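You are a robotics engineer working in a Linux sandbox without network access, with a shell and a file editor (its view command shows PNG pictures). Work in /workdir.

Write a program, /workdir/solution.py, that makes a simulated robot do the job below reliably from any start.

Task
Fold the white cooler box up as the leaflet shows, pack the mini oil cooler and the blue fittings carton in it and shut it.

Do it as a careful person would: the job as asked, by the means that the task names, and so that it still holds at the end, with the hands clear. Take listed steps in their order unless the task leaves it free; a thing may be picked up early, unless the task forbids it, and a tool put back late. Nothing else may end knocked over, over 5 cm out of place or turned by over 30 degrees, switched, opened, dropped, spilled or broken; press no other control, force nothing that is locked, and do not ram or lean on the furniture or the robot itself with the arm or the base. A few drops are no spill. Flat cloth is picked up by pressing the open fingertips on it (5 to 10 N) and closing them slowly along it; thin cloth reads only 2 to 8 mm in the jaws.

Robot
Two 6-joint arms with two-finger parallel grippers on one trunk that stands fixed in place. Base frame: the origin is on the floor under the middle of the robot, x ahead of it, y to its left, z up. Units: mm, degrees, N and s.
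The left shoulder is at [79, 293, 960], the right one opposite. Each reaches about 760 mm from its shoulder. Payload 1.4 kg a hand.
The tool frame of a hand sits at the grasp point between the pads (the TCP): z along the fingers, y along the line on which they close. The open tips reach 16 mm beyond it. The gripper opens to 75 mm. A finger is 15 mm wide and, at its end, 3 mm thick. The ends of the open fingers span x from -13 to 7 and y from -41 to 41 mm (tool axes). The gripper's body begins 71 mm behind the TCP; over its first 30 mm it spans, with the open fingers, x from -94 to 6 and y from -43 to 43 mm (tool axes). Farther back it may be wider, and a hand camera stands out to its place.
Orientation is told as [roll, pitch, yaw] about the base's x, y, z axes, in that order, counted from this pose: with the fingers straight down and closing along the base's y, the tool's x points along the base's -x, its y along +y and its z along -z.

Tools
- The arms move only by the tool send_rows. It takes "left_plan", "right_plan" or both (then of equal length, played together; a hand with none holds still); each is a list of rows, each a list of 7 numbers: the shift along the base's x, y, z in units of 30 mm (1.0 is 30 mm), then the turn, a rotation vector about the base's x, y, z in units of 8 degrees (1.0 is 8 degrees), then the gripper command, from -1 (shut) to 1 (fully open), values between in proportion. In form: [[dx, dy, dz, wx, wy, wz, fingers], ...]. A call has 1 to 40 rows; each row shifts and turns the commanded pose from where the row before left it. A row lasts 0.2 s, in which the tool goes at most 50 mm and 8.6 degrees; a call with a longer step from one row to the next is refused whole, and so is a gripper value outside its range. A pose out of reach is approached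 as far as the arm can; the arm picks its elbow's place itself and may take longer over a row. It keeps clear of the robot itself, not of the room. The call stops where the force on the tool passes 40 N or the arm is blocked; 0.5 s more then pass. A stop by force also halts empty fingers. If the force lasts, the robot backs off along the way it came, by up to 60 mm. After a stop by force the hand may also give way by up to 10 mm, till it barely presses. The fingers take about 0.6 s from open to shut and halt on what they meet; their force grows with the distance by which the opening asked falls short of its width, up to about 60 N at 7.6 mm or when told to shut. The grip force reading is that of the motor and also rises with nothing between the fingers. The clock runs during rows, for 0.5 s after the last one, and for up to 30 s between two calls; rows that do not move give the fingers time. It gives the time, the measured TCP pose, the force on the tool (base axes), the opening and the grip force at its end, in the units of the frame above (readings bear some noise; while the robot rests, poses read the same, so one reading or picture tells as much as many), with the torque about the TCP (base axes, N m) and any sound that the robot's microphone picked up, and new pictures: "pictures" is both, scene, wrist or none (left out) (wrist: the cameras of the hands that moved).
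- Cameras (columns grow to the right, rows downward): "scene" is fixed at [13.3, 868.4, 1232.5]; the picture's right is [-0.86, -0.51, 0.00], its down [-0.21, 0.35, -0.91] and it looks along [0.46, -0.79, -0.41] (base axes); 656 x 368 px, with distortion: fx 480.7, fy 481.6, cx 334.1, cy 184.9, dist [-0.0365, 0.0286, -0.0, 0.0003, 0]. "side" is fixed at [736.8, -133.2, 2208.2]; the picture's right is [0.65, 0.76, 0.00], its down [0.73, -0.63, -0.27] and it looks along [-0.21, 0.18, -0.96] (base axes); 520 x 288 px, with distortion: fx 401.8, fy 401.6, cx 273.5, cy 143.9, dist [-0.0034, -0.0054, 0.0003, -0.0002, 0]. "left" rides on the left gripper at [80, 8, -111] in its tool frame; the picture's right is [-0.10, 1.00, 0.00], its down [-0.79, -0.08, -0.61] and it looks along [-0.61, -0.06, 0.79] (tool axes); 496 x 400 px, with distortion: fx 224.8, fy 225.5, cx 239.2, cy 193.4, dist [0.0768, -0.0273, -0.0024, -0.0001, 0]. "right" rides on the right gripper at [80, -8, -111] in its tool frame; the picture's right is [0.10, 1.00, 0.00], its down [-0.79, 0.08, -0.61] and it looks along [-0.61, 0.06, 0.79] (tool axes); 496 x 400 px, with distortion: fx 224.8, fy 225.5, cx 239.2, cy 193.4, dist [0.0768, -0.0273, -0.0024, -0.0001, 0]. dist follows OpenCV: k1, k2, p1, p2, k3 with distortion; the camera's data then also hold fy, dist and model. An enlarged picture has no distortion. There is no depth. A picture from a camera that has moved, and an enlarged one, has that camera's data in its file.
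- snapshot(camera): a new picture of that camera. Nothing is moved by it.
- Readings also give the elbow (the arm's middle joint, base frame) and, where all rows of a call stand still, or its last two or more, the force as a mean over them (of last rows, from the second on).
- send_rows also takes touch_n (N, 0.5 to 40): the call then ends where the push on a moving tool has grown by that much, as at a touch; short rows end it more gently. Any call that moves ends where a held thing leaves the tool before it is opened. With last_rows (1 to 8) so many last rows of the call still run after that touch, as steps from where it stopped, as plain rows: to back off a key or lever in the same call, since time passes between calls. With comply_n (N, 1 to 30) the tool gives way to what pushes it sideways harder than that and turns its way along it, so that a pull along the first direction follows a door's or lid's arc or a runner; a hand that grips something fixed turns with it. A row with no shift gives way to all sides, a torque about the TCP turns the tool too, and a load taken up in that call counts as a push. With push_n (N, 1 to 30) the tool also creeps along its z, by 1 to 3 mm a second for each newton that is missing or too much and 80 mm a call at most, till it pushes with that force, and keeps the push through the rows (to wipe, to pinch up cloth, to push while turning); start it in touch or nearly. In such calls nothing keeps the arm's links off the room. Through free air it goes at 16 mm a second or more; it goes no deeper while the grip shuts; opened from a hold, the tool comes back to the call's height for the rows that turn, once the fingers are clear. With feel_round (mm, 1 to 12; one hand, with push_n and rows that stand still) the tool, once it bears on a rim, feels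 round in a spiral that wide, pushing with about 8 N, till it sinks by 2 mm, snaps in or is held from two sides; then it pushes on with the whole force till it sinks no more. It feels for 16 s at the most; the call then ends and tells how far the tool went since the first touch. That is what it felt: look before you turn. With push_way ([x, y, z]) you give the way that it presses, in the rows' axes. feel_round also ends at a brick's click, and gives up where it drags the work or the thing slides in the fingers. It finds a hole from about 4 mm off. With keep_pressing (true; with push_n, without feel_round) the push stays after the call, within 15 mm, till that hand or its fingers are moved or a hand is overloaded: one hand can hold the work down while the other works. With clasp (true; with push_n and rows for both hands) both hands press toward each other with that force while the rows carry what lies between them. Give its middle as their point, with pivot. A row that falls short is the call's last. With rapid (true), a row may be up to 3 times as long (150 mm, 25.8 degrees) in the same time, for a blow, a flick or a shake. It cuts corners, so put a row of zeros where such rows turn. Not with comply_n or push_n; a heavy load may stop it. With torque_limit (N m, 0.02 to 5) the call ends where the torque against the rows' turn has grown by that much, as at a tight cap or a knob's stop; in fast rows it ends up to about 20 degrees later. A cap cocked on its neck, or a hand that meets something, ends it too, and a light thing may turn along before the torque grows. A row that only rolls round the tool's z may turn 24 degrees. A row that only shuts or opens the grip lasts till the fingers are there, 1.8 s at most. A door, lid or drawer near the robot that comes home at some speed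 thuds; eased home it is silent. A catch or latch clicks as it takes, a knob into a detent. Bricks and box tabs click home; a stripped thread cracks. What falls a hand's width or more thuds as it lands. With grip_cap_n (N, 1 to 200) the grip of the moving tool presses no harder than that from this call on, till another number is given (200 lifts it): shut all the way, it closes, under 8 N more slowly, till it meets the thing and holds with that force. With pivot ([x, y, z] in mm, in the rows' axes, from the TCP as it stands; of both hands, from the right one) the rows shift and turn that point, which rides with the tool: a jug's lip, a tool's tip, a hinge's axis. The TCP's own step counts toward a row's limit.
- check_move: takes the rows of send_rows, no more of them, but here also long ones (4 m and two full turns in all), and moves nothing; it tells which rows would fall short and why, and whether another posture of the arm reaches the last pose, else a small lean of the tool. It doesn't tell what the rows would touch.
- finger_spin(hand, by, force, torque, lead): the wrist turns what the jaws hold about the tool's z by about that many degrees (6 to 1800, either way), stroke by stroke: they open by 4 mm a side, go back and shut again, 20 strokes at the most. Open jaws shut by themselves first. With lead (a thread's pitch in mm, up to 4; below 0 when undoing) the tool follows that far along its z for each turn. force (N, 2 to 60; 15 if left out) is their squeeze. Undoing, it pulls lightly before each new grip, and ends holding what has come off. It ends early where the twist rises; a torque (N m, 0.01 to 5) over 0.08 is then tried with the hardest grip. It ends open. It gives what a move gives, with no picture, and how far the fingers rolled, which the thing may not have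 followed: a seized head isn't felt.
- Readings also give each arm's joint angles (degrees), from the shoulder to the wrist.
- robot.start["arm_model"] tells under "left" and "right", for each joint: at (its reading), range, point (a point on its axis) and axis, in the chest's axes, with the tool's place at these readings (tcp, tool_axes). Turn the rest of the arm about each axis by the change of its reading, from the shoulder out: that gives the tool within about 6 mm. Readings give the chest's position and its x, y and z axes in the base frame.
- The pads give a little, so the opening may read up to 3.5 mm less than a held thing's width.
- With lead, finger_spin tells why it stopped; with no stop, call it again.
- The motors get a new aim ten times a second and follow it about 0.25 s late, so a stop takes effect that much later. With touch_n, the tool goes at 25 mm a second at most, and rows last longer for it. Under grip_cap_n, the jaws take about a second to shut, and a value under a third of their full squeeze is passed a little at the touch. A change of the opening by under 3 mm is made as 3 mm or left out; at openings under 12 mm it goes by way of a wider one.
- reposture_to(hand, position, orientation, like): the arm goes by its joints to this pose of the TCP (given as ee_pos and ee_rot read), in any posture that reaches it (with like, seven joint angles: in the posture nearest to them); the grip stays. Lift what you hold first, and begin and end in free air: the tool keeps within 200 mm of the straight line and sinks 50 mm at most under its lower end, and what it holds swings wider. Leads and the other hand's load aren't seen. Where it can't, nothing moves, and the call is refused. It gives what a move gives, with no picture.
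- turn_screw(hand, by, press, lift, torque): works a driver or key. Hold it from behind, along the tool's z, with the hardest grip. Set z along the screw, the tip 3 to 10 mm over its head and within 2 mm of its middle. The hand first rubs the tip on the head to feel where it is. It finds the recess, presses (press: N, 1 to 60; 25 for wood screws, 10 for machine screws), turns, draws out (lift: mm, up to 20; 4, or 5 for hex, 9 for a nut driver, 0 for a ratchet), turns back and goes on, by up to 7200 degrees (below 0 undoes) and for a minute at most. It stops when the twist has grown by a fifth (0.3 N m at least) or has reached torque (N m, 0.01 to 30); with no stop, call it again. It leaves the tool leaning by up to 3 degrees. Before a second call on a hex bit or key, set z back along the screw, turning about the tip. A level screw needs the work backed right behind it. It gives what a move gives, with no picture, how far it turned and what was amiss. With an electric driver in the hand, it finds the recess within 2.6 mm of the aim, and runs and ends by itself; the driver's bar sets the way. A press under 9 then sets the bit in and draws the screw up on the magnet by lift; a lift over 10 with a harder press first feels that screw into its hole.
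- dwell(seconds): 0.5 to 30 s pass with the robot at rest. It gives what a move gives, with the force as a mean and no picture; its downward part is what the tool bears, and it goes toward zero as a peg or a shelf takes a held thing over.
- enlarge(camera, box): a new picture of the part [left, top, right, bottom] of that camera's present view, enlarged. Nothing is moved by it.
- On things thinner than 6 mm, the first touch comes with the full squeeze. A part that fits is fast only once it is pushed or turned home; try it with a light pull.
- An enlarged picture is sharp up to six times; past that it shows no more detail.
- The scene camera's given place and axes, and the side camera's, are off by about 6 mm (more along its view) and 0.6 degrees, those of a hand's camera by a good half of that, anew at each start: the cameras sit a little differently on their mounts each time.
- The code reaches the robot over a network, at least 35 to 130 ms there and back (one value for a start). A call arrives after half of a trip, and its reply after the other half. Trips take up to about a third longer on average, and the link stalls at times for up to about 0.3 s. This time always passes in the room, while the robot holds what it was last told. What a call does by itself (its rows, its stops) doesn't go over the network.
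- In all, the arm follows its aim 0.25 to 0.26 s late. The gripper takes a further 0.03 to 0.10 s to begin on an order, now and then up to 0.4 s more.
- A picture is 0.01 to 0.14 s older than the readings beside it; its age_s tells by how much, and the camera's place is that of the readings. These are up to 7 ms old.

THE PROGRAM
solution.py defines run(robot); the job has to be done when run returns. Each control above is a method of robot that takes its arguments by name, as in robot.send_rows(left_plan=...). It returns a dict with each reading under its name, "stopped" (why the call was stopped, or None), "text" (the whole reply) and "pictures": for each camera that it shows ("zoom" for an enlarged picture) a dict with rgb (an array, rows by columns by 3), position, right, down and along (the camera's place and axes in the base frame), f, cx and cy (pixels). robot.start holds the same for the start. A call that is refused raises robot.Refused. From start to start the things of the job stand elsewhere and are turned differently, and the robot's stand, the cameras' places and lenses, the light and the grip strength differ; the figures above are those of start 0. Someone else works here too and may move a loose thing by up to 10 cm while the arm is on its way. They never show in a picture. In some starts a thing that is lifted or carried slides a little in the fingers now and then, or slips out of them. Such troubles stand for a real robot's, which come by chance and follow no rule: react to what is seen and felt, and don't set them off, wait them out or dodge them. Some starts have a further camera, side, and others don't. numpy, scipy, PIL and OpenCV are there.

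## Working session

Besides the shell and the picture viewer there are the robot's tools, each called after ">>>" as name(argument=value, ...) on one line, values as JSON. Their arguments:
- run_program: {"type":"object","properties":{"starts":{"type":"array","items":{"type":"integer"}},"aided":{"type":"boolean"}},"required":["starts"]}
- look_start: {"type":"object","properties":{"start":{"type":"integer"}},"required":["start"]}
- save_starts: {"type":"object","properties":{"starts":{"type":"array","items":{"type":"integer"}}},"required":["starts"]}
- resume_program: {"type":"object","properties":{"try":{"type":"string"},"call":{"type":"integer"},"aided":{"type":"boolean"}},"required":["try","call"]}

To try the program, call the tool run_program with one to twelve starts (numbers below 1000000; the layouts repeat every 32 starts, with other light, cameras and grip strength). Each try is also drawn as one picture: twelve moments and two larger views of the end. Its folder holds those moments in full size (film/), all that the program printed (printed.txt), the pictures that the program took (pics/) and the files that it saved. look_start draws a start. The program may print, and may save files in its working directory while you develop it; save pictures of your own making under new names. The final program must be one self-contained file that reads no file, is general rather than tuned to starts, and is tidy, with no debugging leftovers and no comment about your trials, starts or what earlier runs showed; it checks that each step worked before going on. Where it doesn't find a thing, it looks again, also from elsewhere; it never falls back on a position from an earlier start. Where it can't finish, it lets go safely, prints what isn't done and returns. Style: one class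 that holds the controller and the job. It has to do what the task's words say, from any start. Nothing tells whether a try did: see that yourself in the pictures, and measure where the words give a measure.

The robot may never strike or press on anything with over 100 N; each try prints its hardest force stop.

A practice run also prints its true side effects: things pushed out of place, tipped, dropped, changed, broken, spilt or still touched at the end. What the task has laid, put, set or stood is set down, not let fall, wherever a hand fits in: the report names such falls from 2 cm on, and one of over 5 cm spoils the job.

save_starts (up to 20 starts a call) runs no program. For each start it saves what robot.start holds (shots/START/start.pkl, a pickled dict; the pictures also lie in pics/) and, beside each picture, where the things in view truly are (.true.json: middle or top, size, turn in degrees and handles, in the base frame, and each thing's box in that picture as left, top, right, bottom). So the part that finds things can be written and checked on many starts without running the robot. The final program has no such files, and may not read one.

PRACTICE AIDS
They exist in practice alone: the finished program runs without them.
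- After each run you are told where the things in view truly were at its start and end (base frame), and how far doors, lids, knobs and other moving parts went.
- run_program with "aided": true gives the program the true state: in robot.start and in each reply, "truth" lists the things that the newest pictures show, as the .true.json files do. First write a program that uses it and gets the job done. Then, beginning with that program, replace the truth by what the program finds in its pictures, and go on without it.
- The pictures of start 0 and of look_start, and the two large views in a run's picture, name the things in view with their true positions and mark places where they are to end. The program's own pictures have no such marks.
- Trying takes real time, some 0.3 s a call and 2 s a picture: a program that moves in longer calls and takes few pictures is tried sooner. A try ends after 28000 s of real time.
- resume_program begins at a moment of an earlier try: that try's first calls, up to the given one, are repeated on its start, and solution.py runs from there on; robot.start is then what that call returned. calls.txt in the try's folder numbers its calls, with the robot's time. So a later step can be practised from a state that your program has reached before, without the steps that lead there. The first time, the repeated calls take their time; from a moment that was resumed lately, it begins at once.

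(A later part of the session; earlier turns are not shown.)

```bash
cd /workdir; wc -l src/*.py; cat src/a_geo.py
```

```text
  321 src/a_geo.py
   51 src/b_const.py
   14 src/c_head.py
  185 src/d_see.py
  106 src/e_move.py
   62 src/f_plan.py
  250 src/g_steps.py
  140 src/h_job.py
 1129 total
"""Folds the flat blank into a box as its leaflet shows, packs the cooler and the carton, and shuts the lid.

Lengths are in mm, angles in degrees and forces in N. A pose is a 4 x 4 matrix. The box's own frame lies
in the middle of its base, with x towards its right side and y towards its lid.
"""
import itertools
import re
from collections import ChainMap,Counter
from contextlib import suppress
from functools import lru_cache,partial
from operator import itemgetter
from types import SimpleNamespace

import cv2
import numpy as np
from scipy.spatial.transform import Rotation

# ---- Geometry

UP=np.array([0,0,1.])
ZERO=np.zeros(3)
def unit(v):
    v=np.asarray(v,float); return v/np.sqrt(v@v)
def norm(v): return np.linalg.norm(v,axis=-1)
def cross(a,b): return np.array([a[1]*b[2]-a[2]*b[1],a[2]*b[0]-a[0]*b[2],a[0]*b[1]-a[1]*b[0]])
def cos_sin(angle): return np.cos(np.radians(angle)),np.sin(np.radians(angle))
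def tan(angle): return np.tan(np.radians(angle))
def ramp(value,low,high): return np.clip((value-low)/(high-low),0,1)
def rot(vector): return cv2.Rodrigues(np.radians(np.asarray(vector,float)))[0]
def rotvec(R): return np.degrees(Rotation.from_matrix(R).as_rotvec())
def TF(R,p):
    T=np.eye(4); T[:3,:3]=R; T[:3,3]=p; return T
def shift(p): return TF(np.eye(3),p)
def inv(T): return TF(T[:3,:3].T,-T[:3,:3].T@T[:3,3])
def at(T,points): return np.asarray(points,float)@T[:3,:3].T+T[:3,3]
def about(point,vector):
    R=rot(vector); return TF(R,point-R@point)
def twist(x): return TF(rot(x[3:]),x[:3])
def untwist(T): return np.r_[T[:3,3],rotvec(T[:3,:3])]
def apart(A,B):
    """The distance and the angle between two poses."""
    return norm(A[:3,3]-B[:3,3]),norm(rotvec(A[:3,:3]@B[:3,:3].T))
def blend(A,B,t): return TF(rot(rotvec(B[:3,:3]@A[:3,:3].T)*t)@A[:3,:3],A[:3,3]*(1-t)+B[:3,3]*t)
def axes(z,x):
    z=unit(z); x=unit(x-z*(z@x)); return np.array([x,cross(z,x),z]).T
def distances(A,B): return np.sqrt(np.maximum((A*A).sum(1)[:,None]+(B*B).sum(1)-2*A@B.T,0))

# ---- The robot

HANDS=('left','right')
OTHER={'left':'right','right':'left'}
SIDE={'left':1,'right':-1}
SHOULDER={h:np.array([60,SIDE[h]*300,960.]) for h in HANDS}
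JOINT_AXIS=np.array([[0,0,1],[0,1,0],[0,1,0],[0,1,0],[0,0,-1],[1,0,0.]])
JOINT_POINT=np.array([[0,0,0],[20,0,0],[20,0,264],[265,0,324],[339,0,324],[339,0,324.]])
JOINT_ZERO=np.array([0,0,90,0,90,0.])
JOINT_SIGN={'left':np.array([-1,1,1,1,-1,-1.]),'right':np.ones(6)}
JOINT_LOW=np.array([-148,-88,2,-88,2,-118.])
JOINT_HIGH=np.array([173,118,175,88,178,118.])
STIFFNESS=np.array([80,80,80,10,10,10.])  # N m per radian
FRICTION=np.array([.25,.85,.55,.55,.5,.4])  # degrees by which a joint trails its command
TRAVEL=108  # how far a command may lie beyond the tool
LINK_MASS=np.array([0,1.4,1.,.45,.4,.6])
LINK_MIDDLE=np.array([[0,0,0],[20,0,130],[140,0,324],[320,0,340],[370,0,324],[410,0,324.]])
SCREW=np.array([np.block([[np.cross(np.eye(3),a),np.cross(p,a)[:,None]],[np.zeros(4)]]) for a,p in zip(JOINT_AXIS,JOINT_POINT)])
TOOL=TF([[0,0,1],[0,1,0],[-1,0,0]],(505.3,0,280))
DOWN=np.diag([-1.,1,-1])
TIP=np.array([0,0,16.])
# Spheres (x, y, z, radius) round a finger, the hand and the links.
FINGER=np.array([(0,2,5,9),(-10,5,-18,16),(-22,10,-45,23)])
PALM=np.array([(x,y*side,z,27) for x,y,z in((-15,22,-85),(-70,22,-85),(-44,40,-105)) for side in(1,-1)]+[(-44,0,-135,38),(82,0,-113,24),(35,0,-118,14)])
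ARM=np.array([(339,0,324,43),(339,0,380,40),(300,0,385,40),(265,0,324,50),(210,0,324,46),(150,0,324,41),(90,0,320,41.)])
ARM_LINK=[4,3,3,3,2,2,2]
def links(hand,q):
    a=np.radians((q-JOINT_ZERO)*JOINT_SIGN[hand])[:,None,None]; L=np.eye(4)+np.sin(a)*SCREW+(1-np.cos(a))*(SCREW@SCREW); L[0,:3,3]+=SHOULDER[hand]
    for j in range(1,6): L[j]=L[j-1]@L[j]
    return L
def on_links(L,points): return np.einsum('jab,jb->ja',L[:,:3,:3],points)+L[:,:3,3]
def joint_axes(hand,L): return np.einsum('jab,jb->aj',L[:,:3,:3],JOINT_AXIS)*JOINT_SIGN[hand]
def fk(hand,q): return links(hand,q)[5]@TOOL
def ik(hand,T):
    """The joint angles for a tool pose, or None if it is too far away."""
    R=T[:3,:3]; wrist=T[:3,3]-166.3*R[:,2]-44*R[:,0]-SHOULDER[hand]; swing=np.arctan2(wrist[1],wrist[0])
    M=rot(-UP*np.degrees(swing))@R@TOOL[:3,:3].T; yaw=np.arcsin(np.clip(-M[1,0],-1,1)); pitch=(np.arctan2(-M[2,0],M[0,0])+np.pi/2)%(2*np.pi)-np.pi/2
    M=(rot([0,np.degrees(pitch),0])@rot(-UP*np.degrees(yaw))).T@M
    out,up=np.hypot(*wrist[:2])-20-74*np.cos(pitch),wrist[2]+74*np.sin(pitch); upper,fore=264,np.hypot(245,60)
    cosine=(out**2+up**2-upper**2-fore**2)/(2*upper*fore)
    if abs(cosine)>1: return None
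    bend=np.arccos(cosine); shoulder=np.arctan2(out,up)-np.arctan2(fore*np.sin(bend),upper+fore*cosine); elbow=bend-np.arctan2(245,60)
    return np.degrees([swing,shoulder,elbow,pitch-shoulder-elbow,yaw,np.arctan2(M[2,1],M[1,1])])*JOINT_SIGN[hand]+JOINT_ZERO
def weight_torques(hand,q):
    L=links(hand,q); a=joint_axes(hand,L); outer=lambda v:np.cumsum(v[::-1],0)[::-1]
    lever=outer(on_links(L,LINK_MIDDLE)*LINK_MASS[:,None])-on_links(L,JOINT_POINT)*outer(LINK_MASS)[:,None]
    return -9.81e-3*(lever[:,1]*a[0]-lever[:,0]*a[1])
def jacobian(hand,q,point):
    L=links(hand,q); a=joint_axes(hand,L)
    return np.vstack([cross(a,(at(L[5]@TOOL,point)-on_links(L,JOINT_POINT)).T)/1000,a])
def strain(hand,q,point,force,moment=ZERO):
    """How far the soft joints' command has to lie beyond them to exert a force."""
    return np.degrees(jacobian(hand,q,point).T@np.r_[force,moment]/STIFFNESS)
def yielding(hand,q,key):
    """The strain for a key's force and moment, within the travel that a command has."""
    give=strain(hand,q,key.contact,key.force,key.moment); return give*min(1,TRAVEL/(apart(fk(hand,q+give),fk(hand,q))[0]+1))
def row_between(A,B): return np.r_[(B[:3,3]-A[:3,3])/30,rotvec(B[:3,:3]@A[:3,:3].T)/8]
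def slack(q): return min((q-JOINT_LOW).min(),(JOINT_HIGH-q).min(),q[2]-18)
def spheres(hand,q,width):
    L=links(hand,q); finger=FINGER+(0,width/2,0,0); S=np.vstack([finger,finger*(1,-1,1,1),PALM]); S[:,:3]=at(L[5]@TOOL,S[:,:3])
    return np.vstack([S,np.c_[on_links(L[ARM_LINK],ARM[:,:3]),ARM[:,3]]])
def gap(A,B): return (distances(A[:,:3],B[:,:3])-A[:,None,3]-B[:,3]).min()
def off_platform(S): return (np.hypot(np.maximum(S[:,0]-160,0),np.maximum(S[:,2]-845,0))-S[:,3]).min()
@lru_cache
def skin(width):
    """Points on the hand's outline, in the tool frame."""
    finger=np.vstack([np.linspace(a,b,7) for a,b in(((6.5,3,16),(6.5,21,-50)),((-5,3,16),(-75,10,-55)),((0,3,16),(-35,18,-55)))])+(0,width/2,0)
    body=[(x,y,z) for x in(6,-27,-60,-94) for y,z in((15,-71),(45,-71),(67,-95))]
    half=np.vstack([finger,body,[(104,8,-115),(82,20,-95),(-44,50,-160),(6,0,-160),(-94,0,-160)]]); return np.vstack([half,half*(1,-1,1)])
def clearance(T,width,points):
    """About how far the nearest of these points is from the hand."""
    x,y,z=at(inv(T),points).T; y=abs(y); depth=16-z; thick=3+.16*depth+.2*np.clip(depth-25,0,40)
    finger=np.max([-depth,depth-87,x-6.5,(-5-depth-x)*.7,width/2-y,y-width/2-thick],0); body=np.max([z+71,-200-z,x-6.5,-94-x,y-np.clip(-26-z,45,67)],0)
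    camera=np.sqrt((x-np.clip(x,0,82))**2+y**2+(z+113)**2)-np.where(x>55,24,12)
    return min(finger.min(),body.min(),camera.min())
def tool_pose(reading,hand): return TF(Rotation.from_euler('xyz',reading[hand+'_ee_rot'],degrees=True).as_matrix()@DOWN,reading[hand+'_ee_pos'])
def pose(point,R,contact=TIP):
    """The tool pose with these axes that has its contact point at a given place."""
    return TF(R,np.asarray(point,float)-R@contact)
def corner(R,way):
    """The point of the shut fingertips that lies foremost along a direction."""
    corners=np.array([(x,y,15.5) for x in(5.5,-4) for y in(2.5,-2.5)]); lead=corners@R.T@way; weight=np.exp((lead-lead.max())/.7)
    return weight@corners/weight.sum()
def leading(R,way,depth):
    """The tip, set forward to where the shut fingers meet an edge that they push along a direction, so far up."""
    corners=np.array([(x,y*(3+.16*d),-d) for d in(0,depth) for x in(6.5,-5-d) for y in(1,-1)]); way=R.T@way
    return TIP+way*(corners@way).max()
def leaning(hand,point,lean,roll=0,swing=0):
    """Tool axes for work at a point, with the fingers leaning away from the shoulder."""
    out=rot(UP*swing)@unit((point-SHOULDER[hand])*(1,1,0)); cos,sin=cos_sin(lean)
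    return axes(out*sin-UP*cos,-out)@rot(UP*roll)
def raised(hand,T,height):
    """A pose above another, leaning as much more as the arm needs to get there."""
    tip=at(T,TIP)+UP*height; axis=unit(cross(tip-SHOULDER[hand],UP))
    for lean in range(0,60,3):
        goal=pose(tip,rot(axis*lean)@T[:3,:3]); q=ik(hand,goal)
        if q is not None and q[2]>34 and q[3]>-84: return goal
    return shift(UP*height)@T
PARK={h:pose((370,SIDE[h]*320,900),DOWN) for h in HANDS}
LOOKOUTS=[{h:pose((x,SIDE[h]*y,z),axes((tan(ahead),-SIDE[h]*tan(inward),-1),(-1,0,0))@rot(UP*SIDE[h]*roll)) for h in HANDS}
          for x,y,z,ahead,inward,roll in((315,170,980,0,4,0),(330,170,980,0,-4,-70),(400,200,1030,15,6,-12),(380,290,970,4,6,50))]
class Key:
    """A wanted tool pose with an opening, and the force and moment that its contact point is to exert (if firm, in full)."""
    def __init__(s,T,force=ZERO,width=0,contact=TIP,rows=1,moment=ZERO,shut=False,firm=False):
        s.T,s.width,s.rows,s.shut,s.firm=T,width,rows,shut,firm; s.force,s.contact,s.moment=np.array([force,contact,moment],float)
    def but(s,**changes): return Key(**{**vars(s),'rows':1,**changes})
    def slack(s,**changes): return s.but(force=ZERO,moment=ZERO,**changes)
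    def towards(s,goal,t):
        mixed={n:getattr(s,n)*(1-t)+getattr(goal,n)*t for n in('force','width','contact','moment')}
        return Key(blend(s.T,goal.T,t),shut=goal.shut,**mixed)
def pressing(point,R,force=ZERO,**more):
    """A key that has the lowest corner of the shut fingertips at a point."""
    contact=corner(R,-UP); return Key(pose(point,R,contact),force,0,contact,**more)
def touch_down(key): return [key.slack(T=shift(UP*14)@key.T),key.but(force=-1.5*UP,rows=4),key.but(rows=3)]
def bearable(hand,key,press):
    """The downward force, up to the one wanted, that the soft joints give within their travel."""
    q=ik(hand,key.T)
    if q is None: return 0
    give=apart(fk(hand,q+strain(hand,q,key.contact,-20*UP)),key.T)[0]/20
    return min(press,(TRAVEL+4)/give,13000/norm((key.T[:3,3]-SHOULDER[hand])[:2]))
def variants(make,*arguments,**choices):
    """All ways of calling make, as (cost, call). Each choice maps its values to what they cost."""
    found=[]
    for combination in itertools.product(*(choice.items() for choice in choices.values())):
        values,costs=zip(*combination); found.append((sum(costs),partial(make,*arguments,**dict(zip(choices,values)))))
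    return found
def spread(cost,*values):
    """A choice between zero and these values both ways, at a cost for each unit."""
    return {0:0,**{value*sign:value*cost for value in values for sign in(1,-1)}}
EITHER={1:0,-1:0}
def label(hand,make): return str((hand,make.func.__name__,make.args,make.keywords))
class Trouble(Exception):
    """A step did not go as planned and is to be tried again."""
class Slipped(Trouble):
    """What the fingers held has left them."""
class NoRoom(Trouble):
    """No posture has room for a step."""
class Unfinished(Exception):
    """The job can't go on."""

# ---- The blank and the goods

TABLE=740.
# Panel: (parent, a point on the crease, the way out across it). RS is the right side, RF and RB its front and
# back ears, RW the lid's right wing (L: left), FW the front wall, WT the wall top, IW the inner wall, BW the
# back wall and TK the tuck flap.
HINGE={'RS':(None,(91.5,0),(1,0)),'LS':(None,(-91.5,0),(-1,0)),
 'RF':('RS',(115,-68.2),(0,-1)),'RB':('RS',(115,68.2),(0,1)),'LF':('LS',(-115,-68.2),(0,-1)),'LB':('LS',(-115,68.2),(0,1)),
 'FW':(None,(0,-71.6),(0,-1)),'WT':('FW',(0,-116.7),(0,-1)),'IW':('WT',(0,-123.5),(0,-1)),
 'BW':(None,(0,71.5),(0,1)),'LID':('BW',(0,116.5),(0,1)),'RW':('LID',(87.1,195),(1,0)),'LW':('LID',(-87.1,195),(-1,0)),'TK':('LID',(0,249.7),(0,1))}
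PANELS=[None,*HINGE]
def mirror(outline): return [(-x,y) for x,y in outline[::-1]]
def whole(half): return half+mirror(half)
SHAPE={None:whole([(91.5,-71.6),(91.5,71.5)]),'RS':[(91.5,-68.2),(136.5,-68.2),(136.5,68.2),(91.5,68.2)],
 'RF':[(95,-127),(124.4,-127),(134.4,-107),(134.4,-68.2),(95,-68.2)],'RB':[(95,68.2),(134.4,68.2),(134.4,101),(124.3,120.4),(95,120.4)],
 'FW':whole([(92.9,-116.7),(92.9,-71.6)]),'WT':whole([(88.4,-123.5),(88.4,-116.7)]),'IW':whole([(85.4,-166.6),(88.3,-123.5)]),
 'BW':whole([(92.9,71.5),(92.9,116.5)]),'LID':whole([(87.1,116.5),(87.1,249.7)]),'TK':whole([(81.5,249.7),(70,286)]),
 'RW':[(87.1,123.3),(94.4,124.7),(100.2,128.3),(109,137.3),(116.3,148.7),(123.8,163.5),(123.8,228.2),(87.1,243)]}
SHAPE.update({'L'+part:mirror(SHAPE['R'+part]) for part in'SFBW'})
TAB=[(35.3,-169.6),(65.5,-169.6),(68,-166.6),(33,-166.6)]
SLOT=[(31.7,-68),(69,-68),(69,-62.7),(31.7,-62.7)]
# Convex pieces as (panel, outline, whether its faces are white).
PIECES=[(n,SHAPE[n],True) for n in PANELS]+[('IW',TAB,True),('IW',mirror(TAB),True),(None,SLOT,False),(None,mirror(SLOT),False)]
MIDDLE=shift((0,55,0))
# Card springs back, so each flap is bent this far, pressed this hard and held so many seconds. The tuck flap is to stay sprung, which holds the lid shut.
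OVERBEND={'RS':150,'LS':150,'RW':160,'LW':160,'TK':98}
PRESS={'RS':26,'LS':26,'RW':19,'LW':19,'TK':3}
HOLD={'RS':25,'LS':25,'RW':8,'LW':8,'TK':1}
# The folds that stay once the tabs are home, those of the shut lid, and those in which each ends if that fails.
LOCKED={'FW':90,'WT':80,'IW':99,'RS':89,'LS':89,'RF':90,'LF':90}
UNROLLED=[{'FW':wall,'WT':inner/2,'IW':inner/2} for wall in range(10,81,7) for inner in range(0,151,15)]
SHUT={'BW':88,'LID':93,'TK':86}
AJAR={'BW':87,'LID':80,'TK':90}
SPRUNG=[{'BW':wall,'LID':lid,'TK':56} for wall in range(13,84,7) for lid in range(0,71,10)]
SPAN={'RS':48,'LS':48,'RW':20,'LW':20,'TK':30,'WT':22}
# Places (x, y, yaw) of the box at which the arms reach what each part of the job needs.
FOR_SIDE={'RS':[(365,30,-55),(355,75,-50),(380,215,-105),(355,-10,-62)],'LS':[(365,150,-90),(375,215,-80),(375,90,-102),(428,-20,-46)]}
FOR_FRONT=[(360,10,8),(352,35,9)]
FOR_WINGS=[(530,0,50),(535,25,53),(528,70,54),(535,110,58)]
FOR_LID=[(410,10,10),(410,50,10)]
COOLER,CARTON='mini oil cooler','blue fittings carton'
SIZE={COOLER:(140,48,26),CARTON:(80,34,26)}
BERTH={COOLER:shift((0,27,1.5)),CARTON:shift((-20,-26,1.5))}
def lying(x,y,yaw,z=TABLE+1.5): return TF(rot(UP*yaw),(x,y,z))
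def between(box,goal,t): return blend(box@MIDDLE,goal@MIDDLE,t)@inv(MIDDLE)
def planar(T): return np.array([T[0,3],T[1,3],np.degrees(np.arctan2(T[1,0],T[0,0]))])
def chain(name): return [] if name is None else chain(HINGE[name][0])+[name]
def crease(name):
    """A point on a crease, the way out across it and its axis, in the flat blank."""
    _,point,out=HINGE[name]; out=np.r_[out,0.]; return np.r_[point,0.],out,cross(out,UP)
def flap_length(name):
    """How far a flap reaches from its crease; the wall top counts as one flap with the inner wall."""
    point,out,_=crease(name); return max((np.array(SHAPE['IW' if name=='WT' else name])-point[:2])@out[:2])
def panel(name,folds):
    """Where a panel of the flat blank goes when the creases are bent by these angles."""
    if name is None: return np.eye(4)
    point,_,axis=crease(name); return panel(HINGE[name][0],folds)@about(point,axis*folds.get(name,0))
def borders(outline):
    """Start, end and outward normal of each of an outline's edges."""
    corners=np.pad(np.array(outline,float),((0,0),(0,1)))
    return [(a,b,unit(cross(b-a,UP))) for a,b in zip(corners,np.roll(corners,-1,0))]
def rim(outline,step): return np.vstack([np.linspace(a,b,int(norm(b-a)/step)+1,endpoint=False) for a,b,_ in borders(outline)])
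def rectangle(length,width): return whole([(length/2,-width/2),(length/2,width/2)])
RIM={n:rim(SHAPE[n],9) for n in PANELS}
CORNERS={n:rim(SHAPE[n],np.inf) for n in PANELS}
def cloud(folds,names=PANELS): return np.vstack([at(panel(n,folds),RIM[n]) for n in names])
def is_crease(name,a,b):
    joined=[crease(n) for n in HINGE if name in(n,HINGE[n][0])]
    return any(abs((a-point)@out)+abs((b-point)@out)<.5 for point,out,_ in joined)
def slabs():
    """The planes that bound each piece, and whether they show white."""
    planes=np.tile([0,0,1.,-99],(len(PIECES),10,1)); white=np.zeros(planes.shape[:2],bool)
    for i,(name,outline,card) in enumerate(PIECES):
        half=1.5 if card else 1.6; faces=[((0,0,1,-half),card),((0,0,-1,-half),card)]
        faces+=[((*out,-out@a),card and is_crease(name,a,b)) for a,b,out in borders(outline)]
        planes[i,:len(faces)],white[i,:len(faces)]=zip(*faces)
    return planes,white
def edges():
    """Points along the cut edges and the creases' outsides: their places, outward normals and panels."""
    found=[]
    for name,outline,_ in PIECES:
        for a,b,out in borders(outline):
            step,faces=(8,[-1.5]) if is_crease(name,a,b) else(5,[1.5,-1.5]); count=int((norm(b-a)-1)/step)
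            found+=[(a+(b-a)*(i+.5)/count+UP*z,out,PANELS.index(name)) for i in range(count) for z in faces]
    return map(np.array,zip(*found))
PLANES,PLANE_WHITE=slabs()
EDGE,EDGE_OUT,EDGE_PANEL=edges()
PIECE_PANEL=[PANELS.index(name) for name,_,_ in PIECES]
MOVES=np.array([[hinge in chain(name) for hinge in HINGE] for name in PANELS])
def cast(frames,eye,rays):
    """How far rays go before they meet the box, and whether they meet white card there."""
    local=np.linalg.inv(frames)[PIECE_PANEL]; planes=(PLANES@local).astype('f4')
    height=planes@np.r_[eye,1].astype('f4'); slope=planes[...,:3]@rays.T.astype('f4'); reach=-height[...,None]/np.where(slope==0,1e-9,slope)
    enter=np.where(slope<0,reach,0); near=enter.max(1); near[near>np.where(slope<0,np.inf,reach).min(1)]=np.inf
    piece,ray=near.argmin(0),np.arange(len(rays)); depth=near[piece,ray]
    return depth,PLANE_WHITE[piece,enter[piece,:,ray].argmax(1)]&np.isfinite(depth)

# ---- Pictures

def camera_pose(camera): return TF(np.c_[camera['right'],camera['down'],camera['along']],camera['position'])
def project(camera,points):
    z=np.maximum(points[...,2],1); x,y=points[...,0]/z,points[...,1]/z
    if 'dist' in camera:
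        k1,k2,p1,p2,k3=map(float,camera['dist']); r2=np.minimum(x*x+y*y,2.6); scale=1+r2*(k1+r2*(k2+r2*k3))
        x,y=x*scale+2*p1*x*y+p2*(r2+2*x*x),y*scale+p1*(r2+2*y*y)+2*p2*x*y
    return np.stack([camera['cx']+camera['f']*x,camera['cy']+camera.get('fy',camera['f'])*y],-1)
def gradient(camera,points):
    """How the pixels of points in the camera's frame move with them."""
    return np.stack([project(camera,points+step)-project(camera,points-step) for step in np.eye(3)*.5],-1)
def sample(image,pixels):
    flat=pixels.reshape(-1,2).astype('f4'); padded=np.pad(flat,((0,1024-len(flat)%1024),(0,0))).reshape(-1,1024,2)
    return cv2.remap(image,padded,None,cv2.INTER_LINEAR).ravel()[:len(flat)].reshape(pixels.shape[:-1])
def fill(image,pixels,value=1): cv2.fillConvexPoly(image,cv2.convexHull(np.clip(pixels,-9999,9999).round().astype('i4')),value)
def grown(mask,radius): return cv2.dilate(mask.astype('u1'),cv2.getStructuringElement(cv2.MORPH_ELLIPSE,(2*radius+1,)*2))>0
def hand_mask(camera,tool,width):
    """The pixels that a hand covers in its own camera, given the tool's pose in that camera."""
    mask=np.zeros(camera['rgb'].shape[:2],'u1'); knuckle=[(6.5,0,-10),(6.5,7,-10),(-30,0,-10),(-30,5,-10)]
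    for side,part in itertools.product((1,-1),([(6.5,0,16),(-5,0,16),(6.5,3,16),(-5,3,16)],[(6.5,0,-62),(6.5,23,-62),(6.5,23,-48),(-94,0,-62),(-94,10,-62)])):
        fill(mask,project(camera,at(tool,(np.array(knuckle+part)+(0,width/2,0))*(1,side,1))))
    fill(mask,project(camera,at(tool,list(itertools.product((6,-94),(-60,60),(-60,-100))))))
    return mask
def colours(rgb,card):
    """How much each pixel looks like card, wood and so on, given the colour that card has in this camera."""
    rgb=cv2.GaussianBlur((rgb/card).astype('f4'),(0,0),.7)
    r,g,b=np.moveaxis(rgb+.03,2,0); warm,red=np.log(r/b),np.log(r/g); least=rgb.min(2); white=np.maximum(least-.8*(rgb.max(2)-least),0)
    return {'white':white,'card':ramp(white,.22,.42),'wood':ramp(warm,.25,.4)*ramp(red,.08,.16)*ramp(red,.8,.6)*ramp(red/np.maximum(warm,.1),.25,.33),
            'blue':ramp(-warm,.45,.85),'red':ramp(red,.65,1.),'dark':ramp(rgb.max(2),.36,.18)*ramp(abs(warm),.6,.35),'grey':ramp(abs(warm),.42,.22)}
def find_edges(image,pixels,normals,reach):
    """The best step from light to dark along each normal: its offset, and its contrast from 0 to 1."""
    steps=np.arange(-reach-2.5,reach+2.51,.5); values=sample(image,pixels[:,None]+normals[:,None]*steps[:,None])
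    contrast=(values[:,:-8]-values[:,8:])/np.maximum(values[:,:-8],.25); fall=values[:,2:-6]-values[:,6:-2]; steps=steps[4:-4]
    peak=(fall[:,1:-1]>=fall[:,:-2])&(fall[:,1:-1]>fall[:,2:]); merit=peak*np.minimum(contrast[:,1:-1],.6)*np.exp(-(steps[1:-1]/(reach+1))**2)
    i,k=np.arange(len(pixels)),merit.argmax(1)+1; a,b,c=fall[i,k-1],fall[i,k],fall[i,k+1]
    return steps[k]+.5*np.clip(.5*(a-c)/np.minimum(a-2*b+c,-1e-6),-1,1),contrast[i,k]*peak[i,k-1]
```

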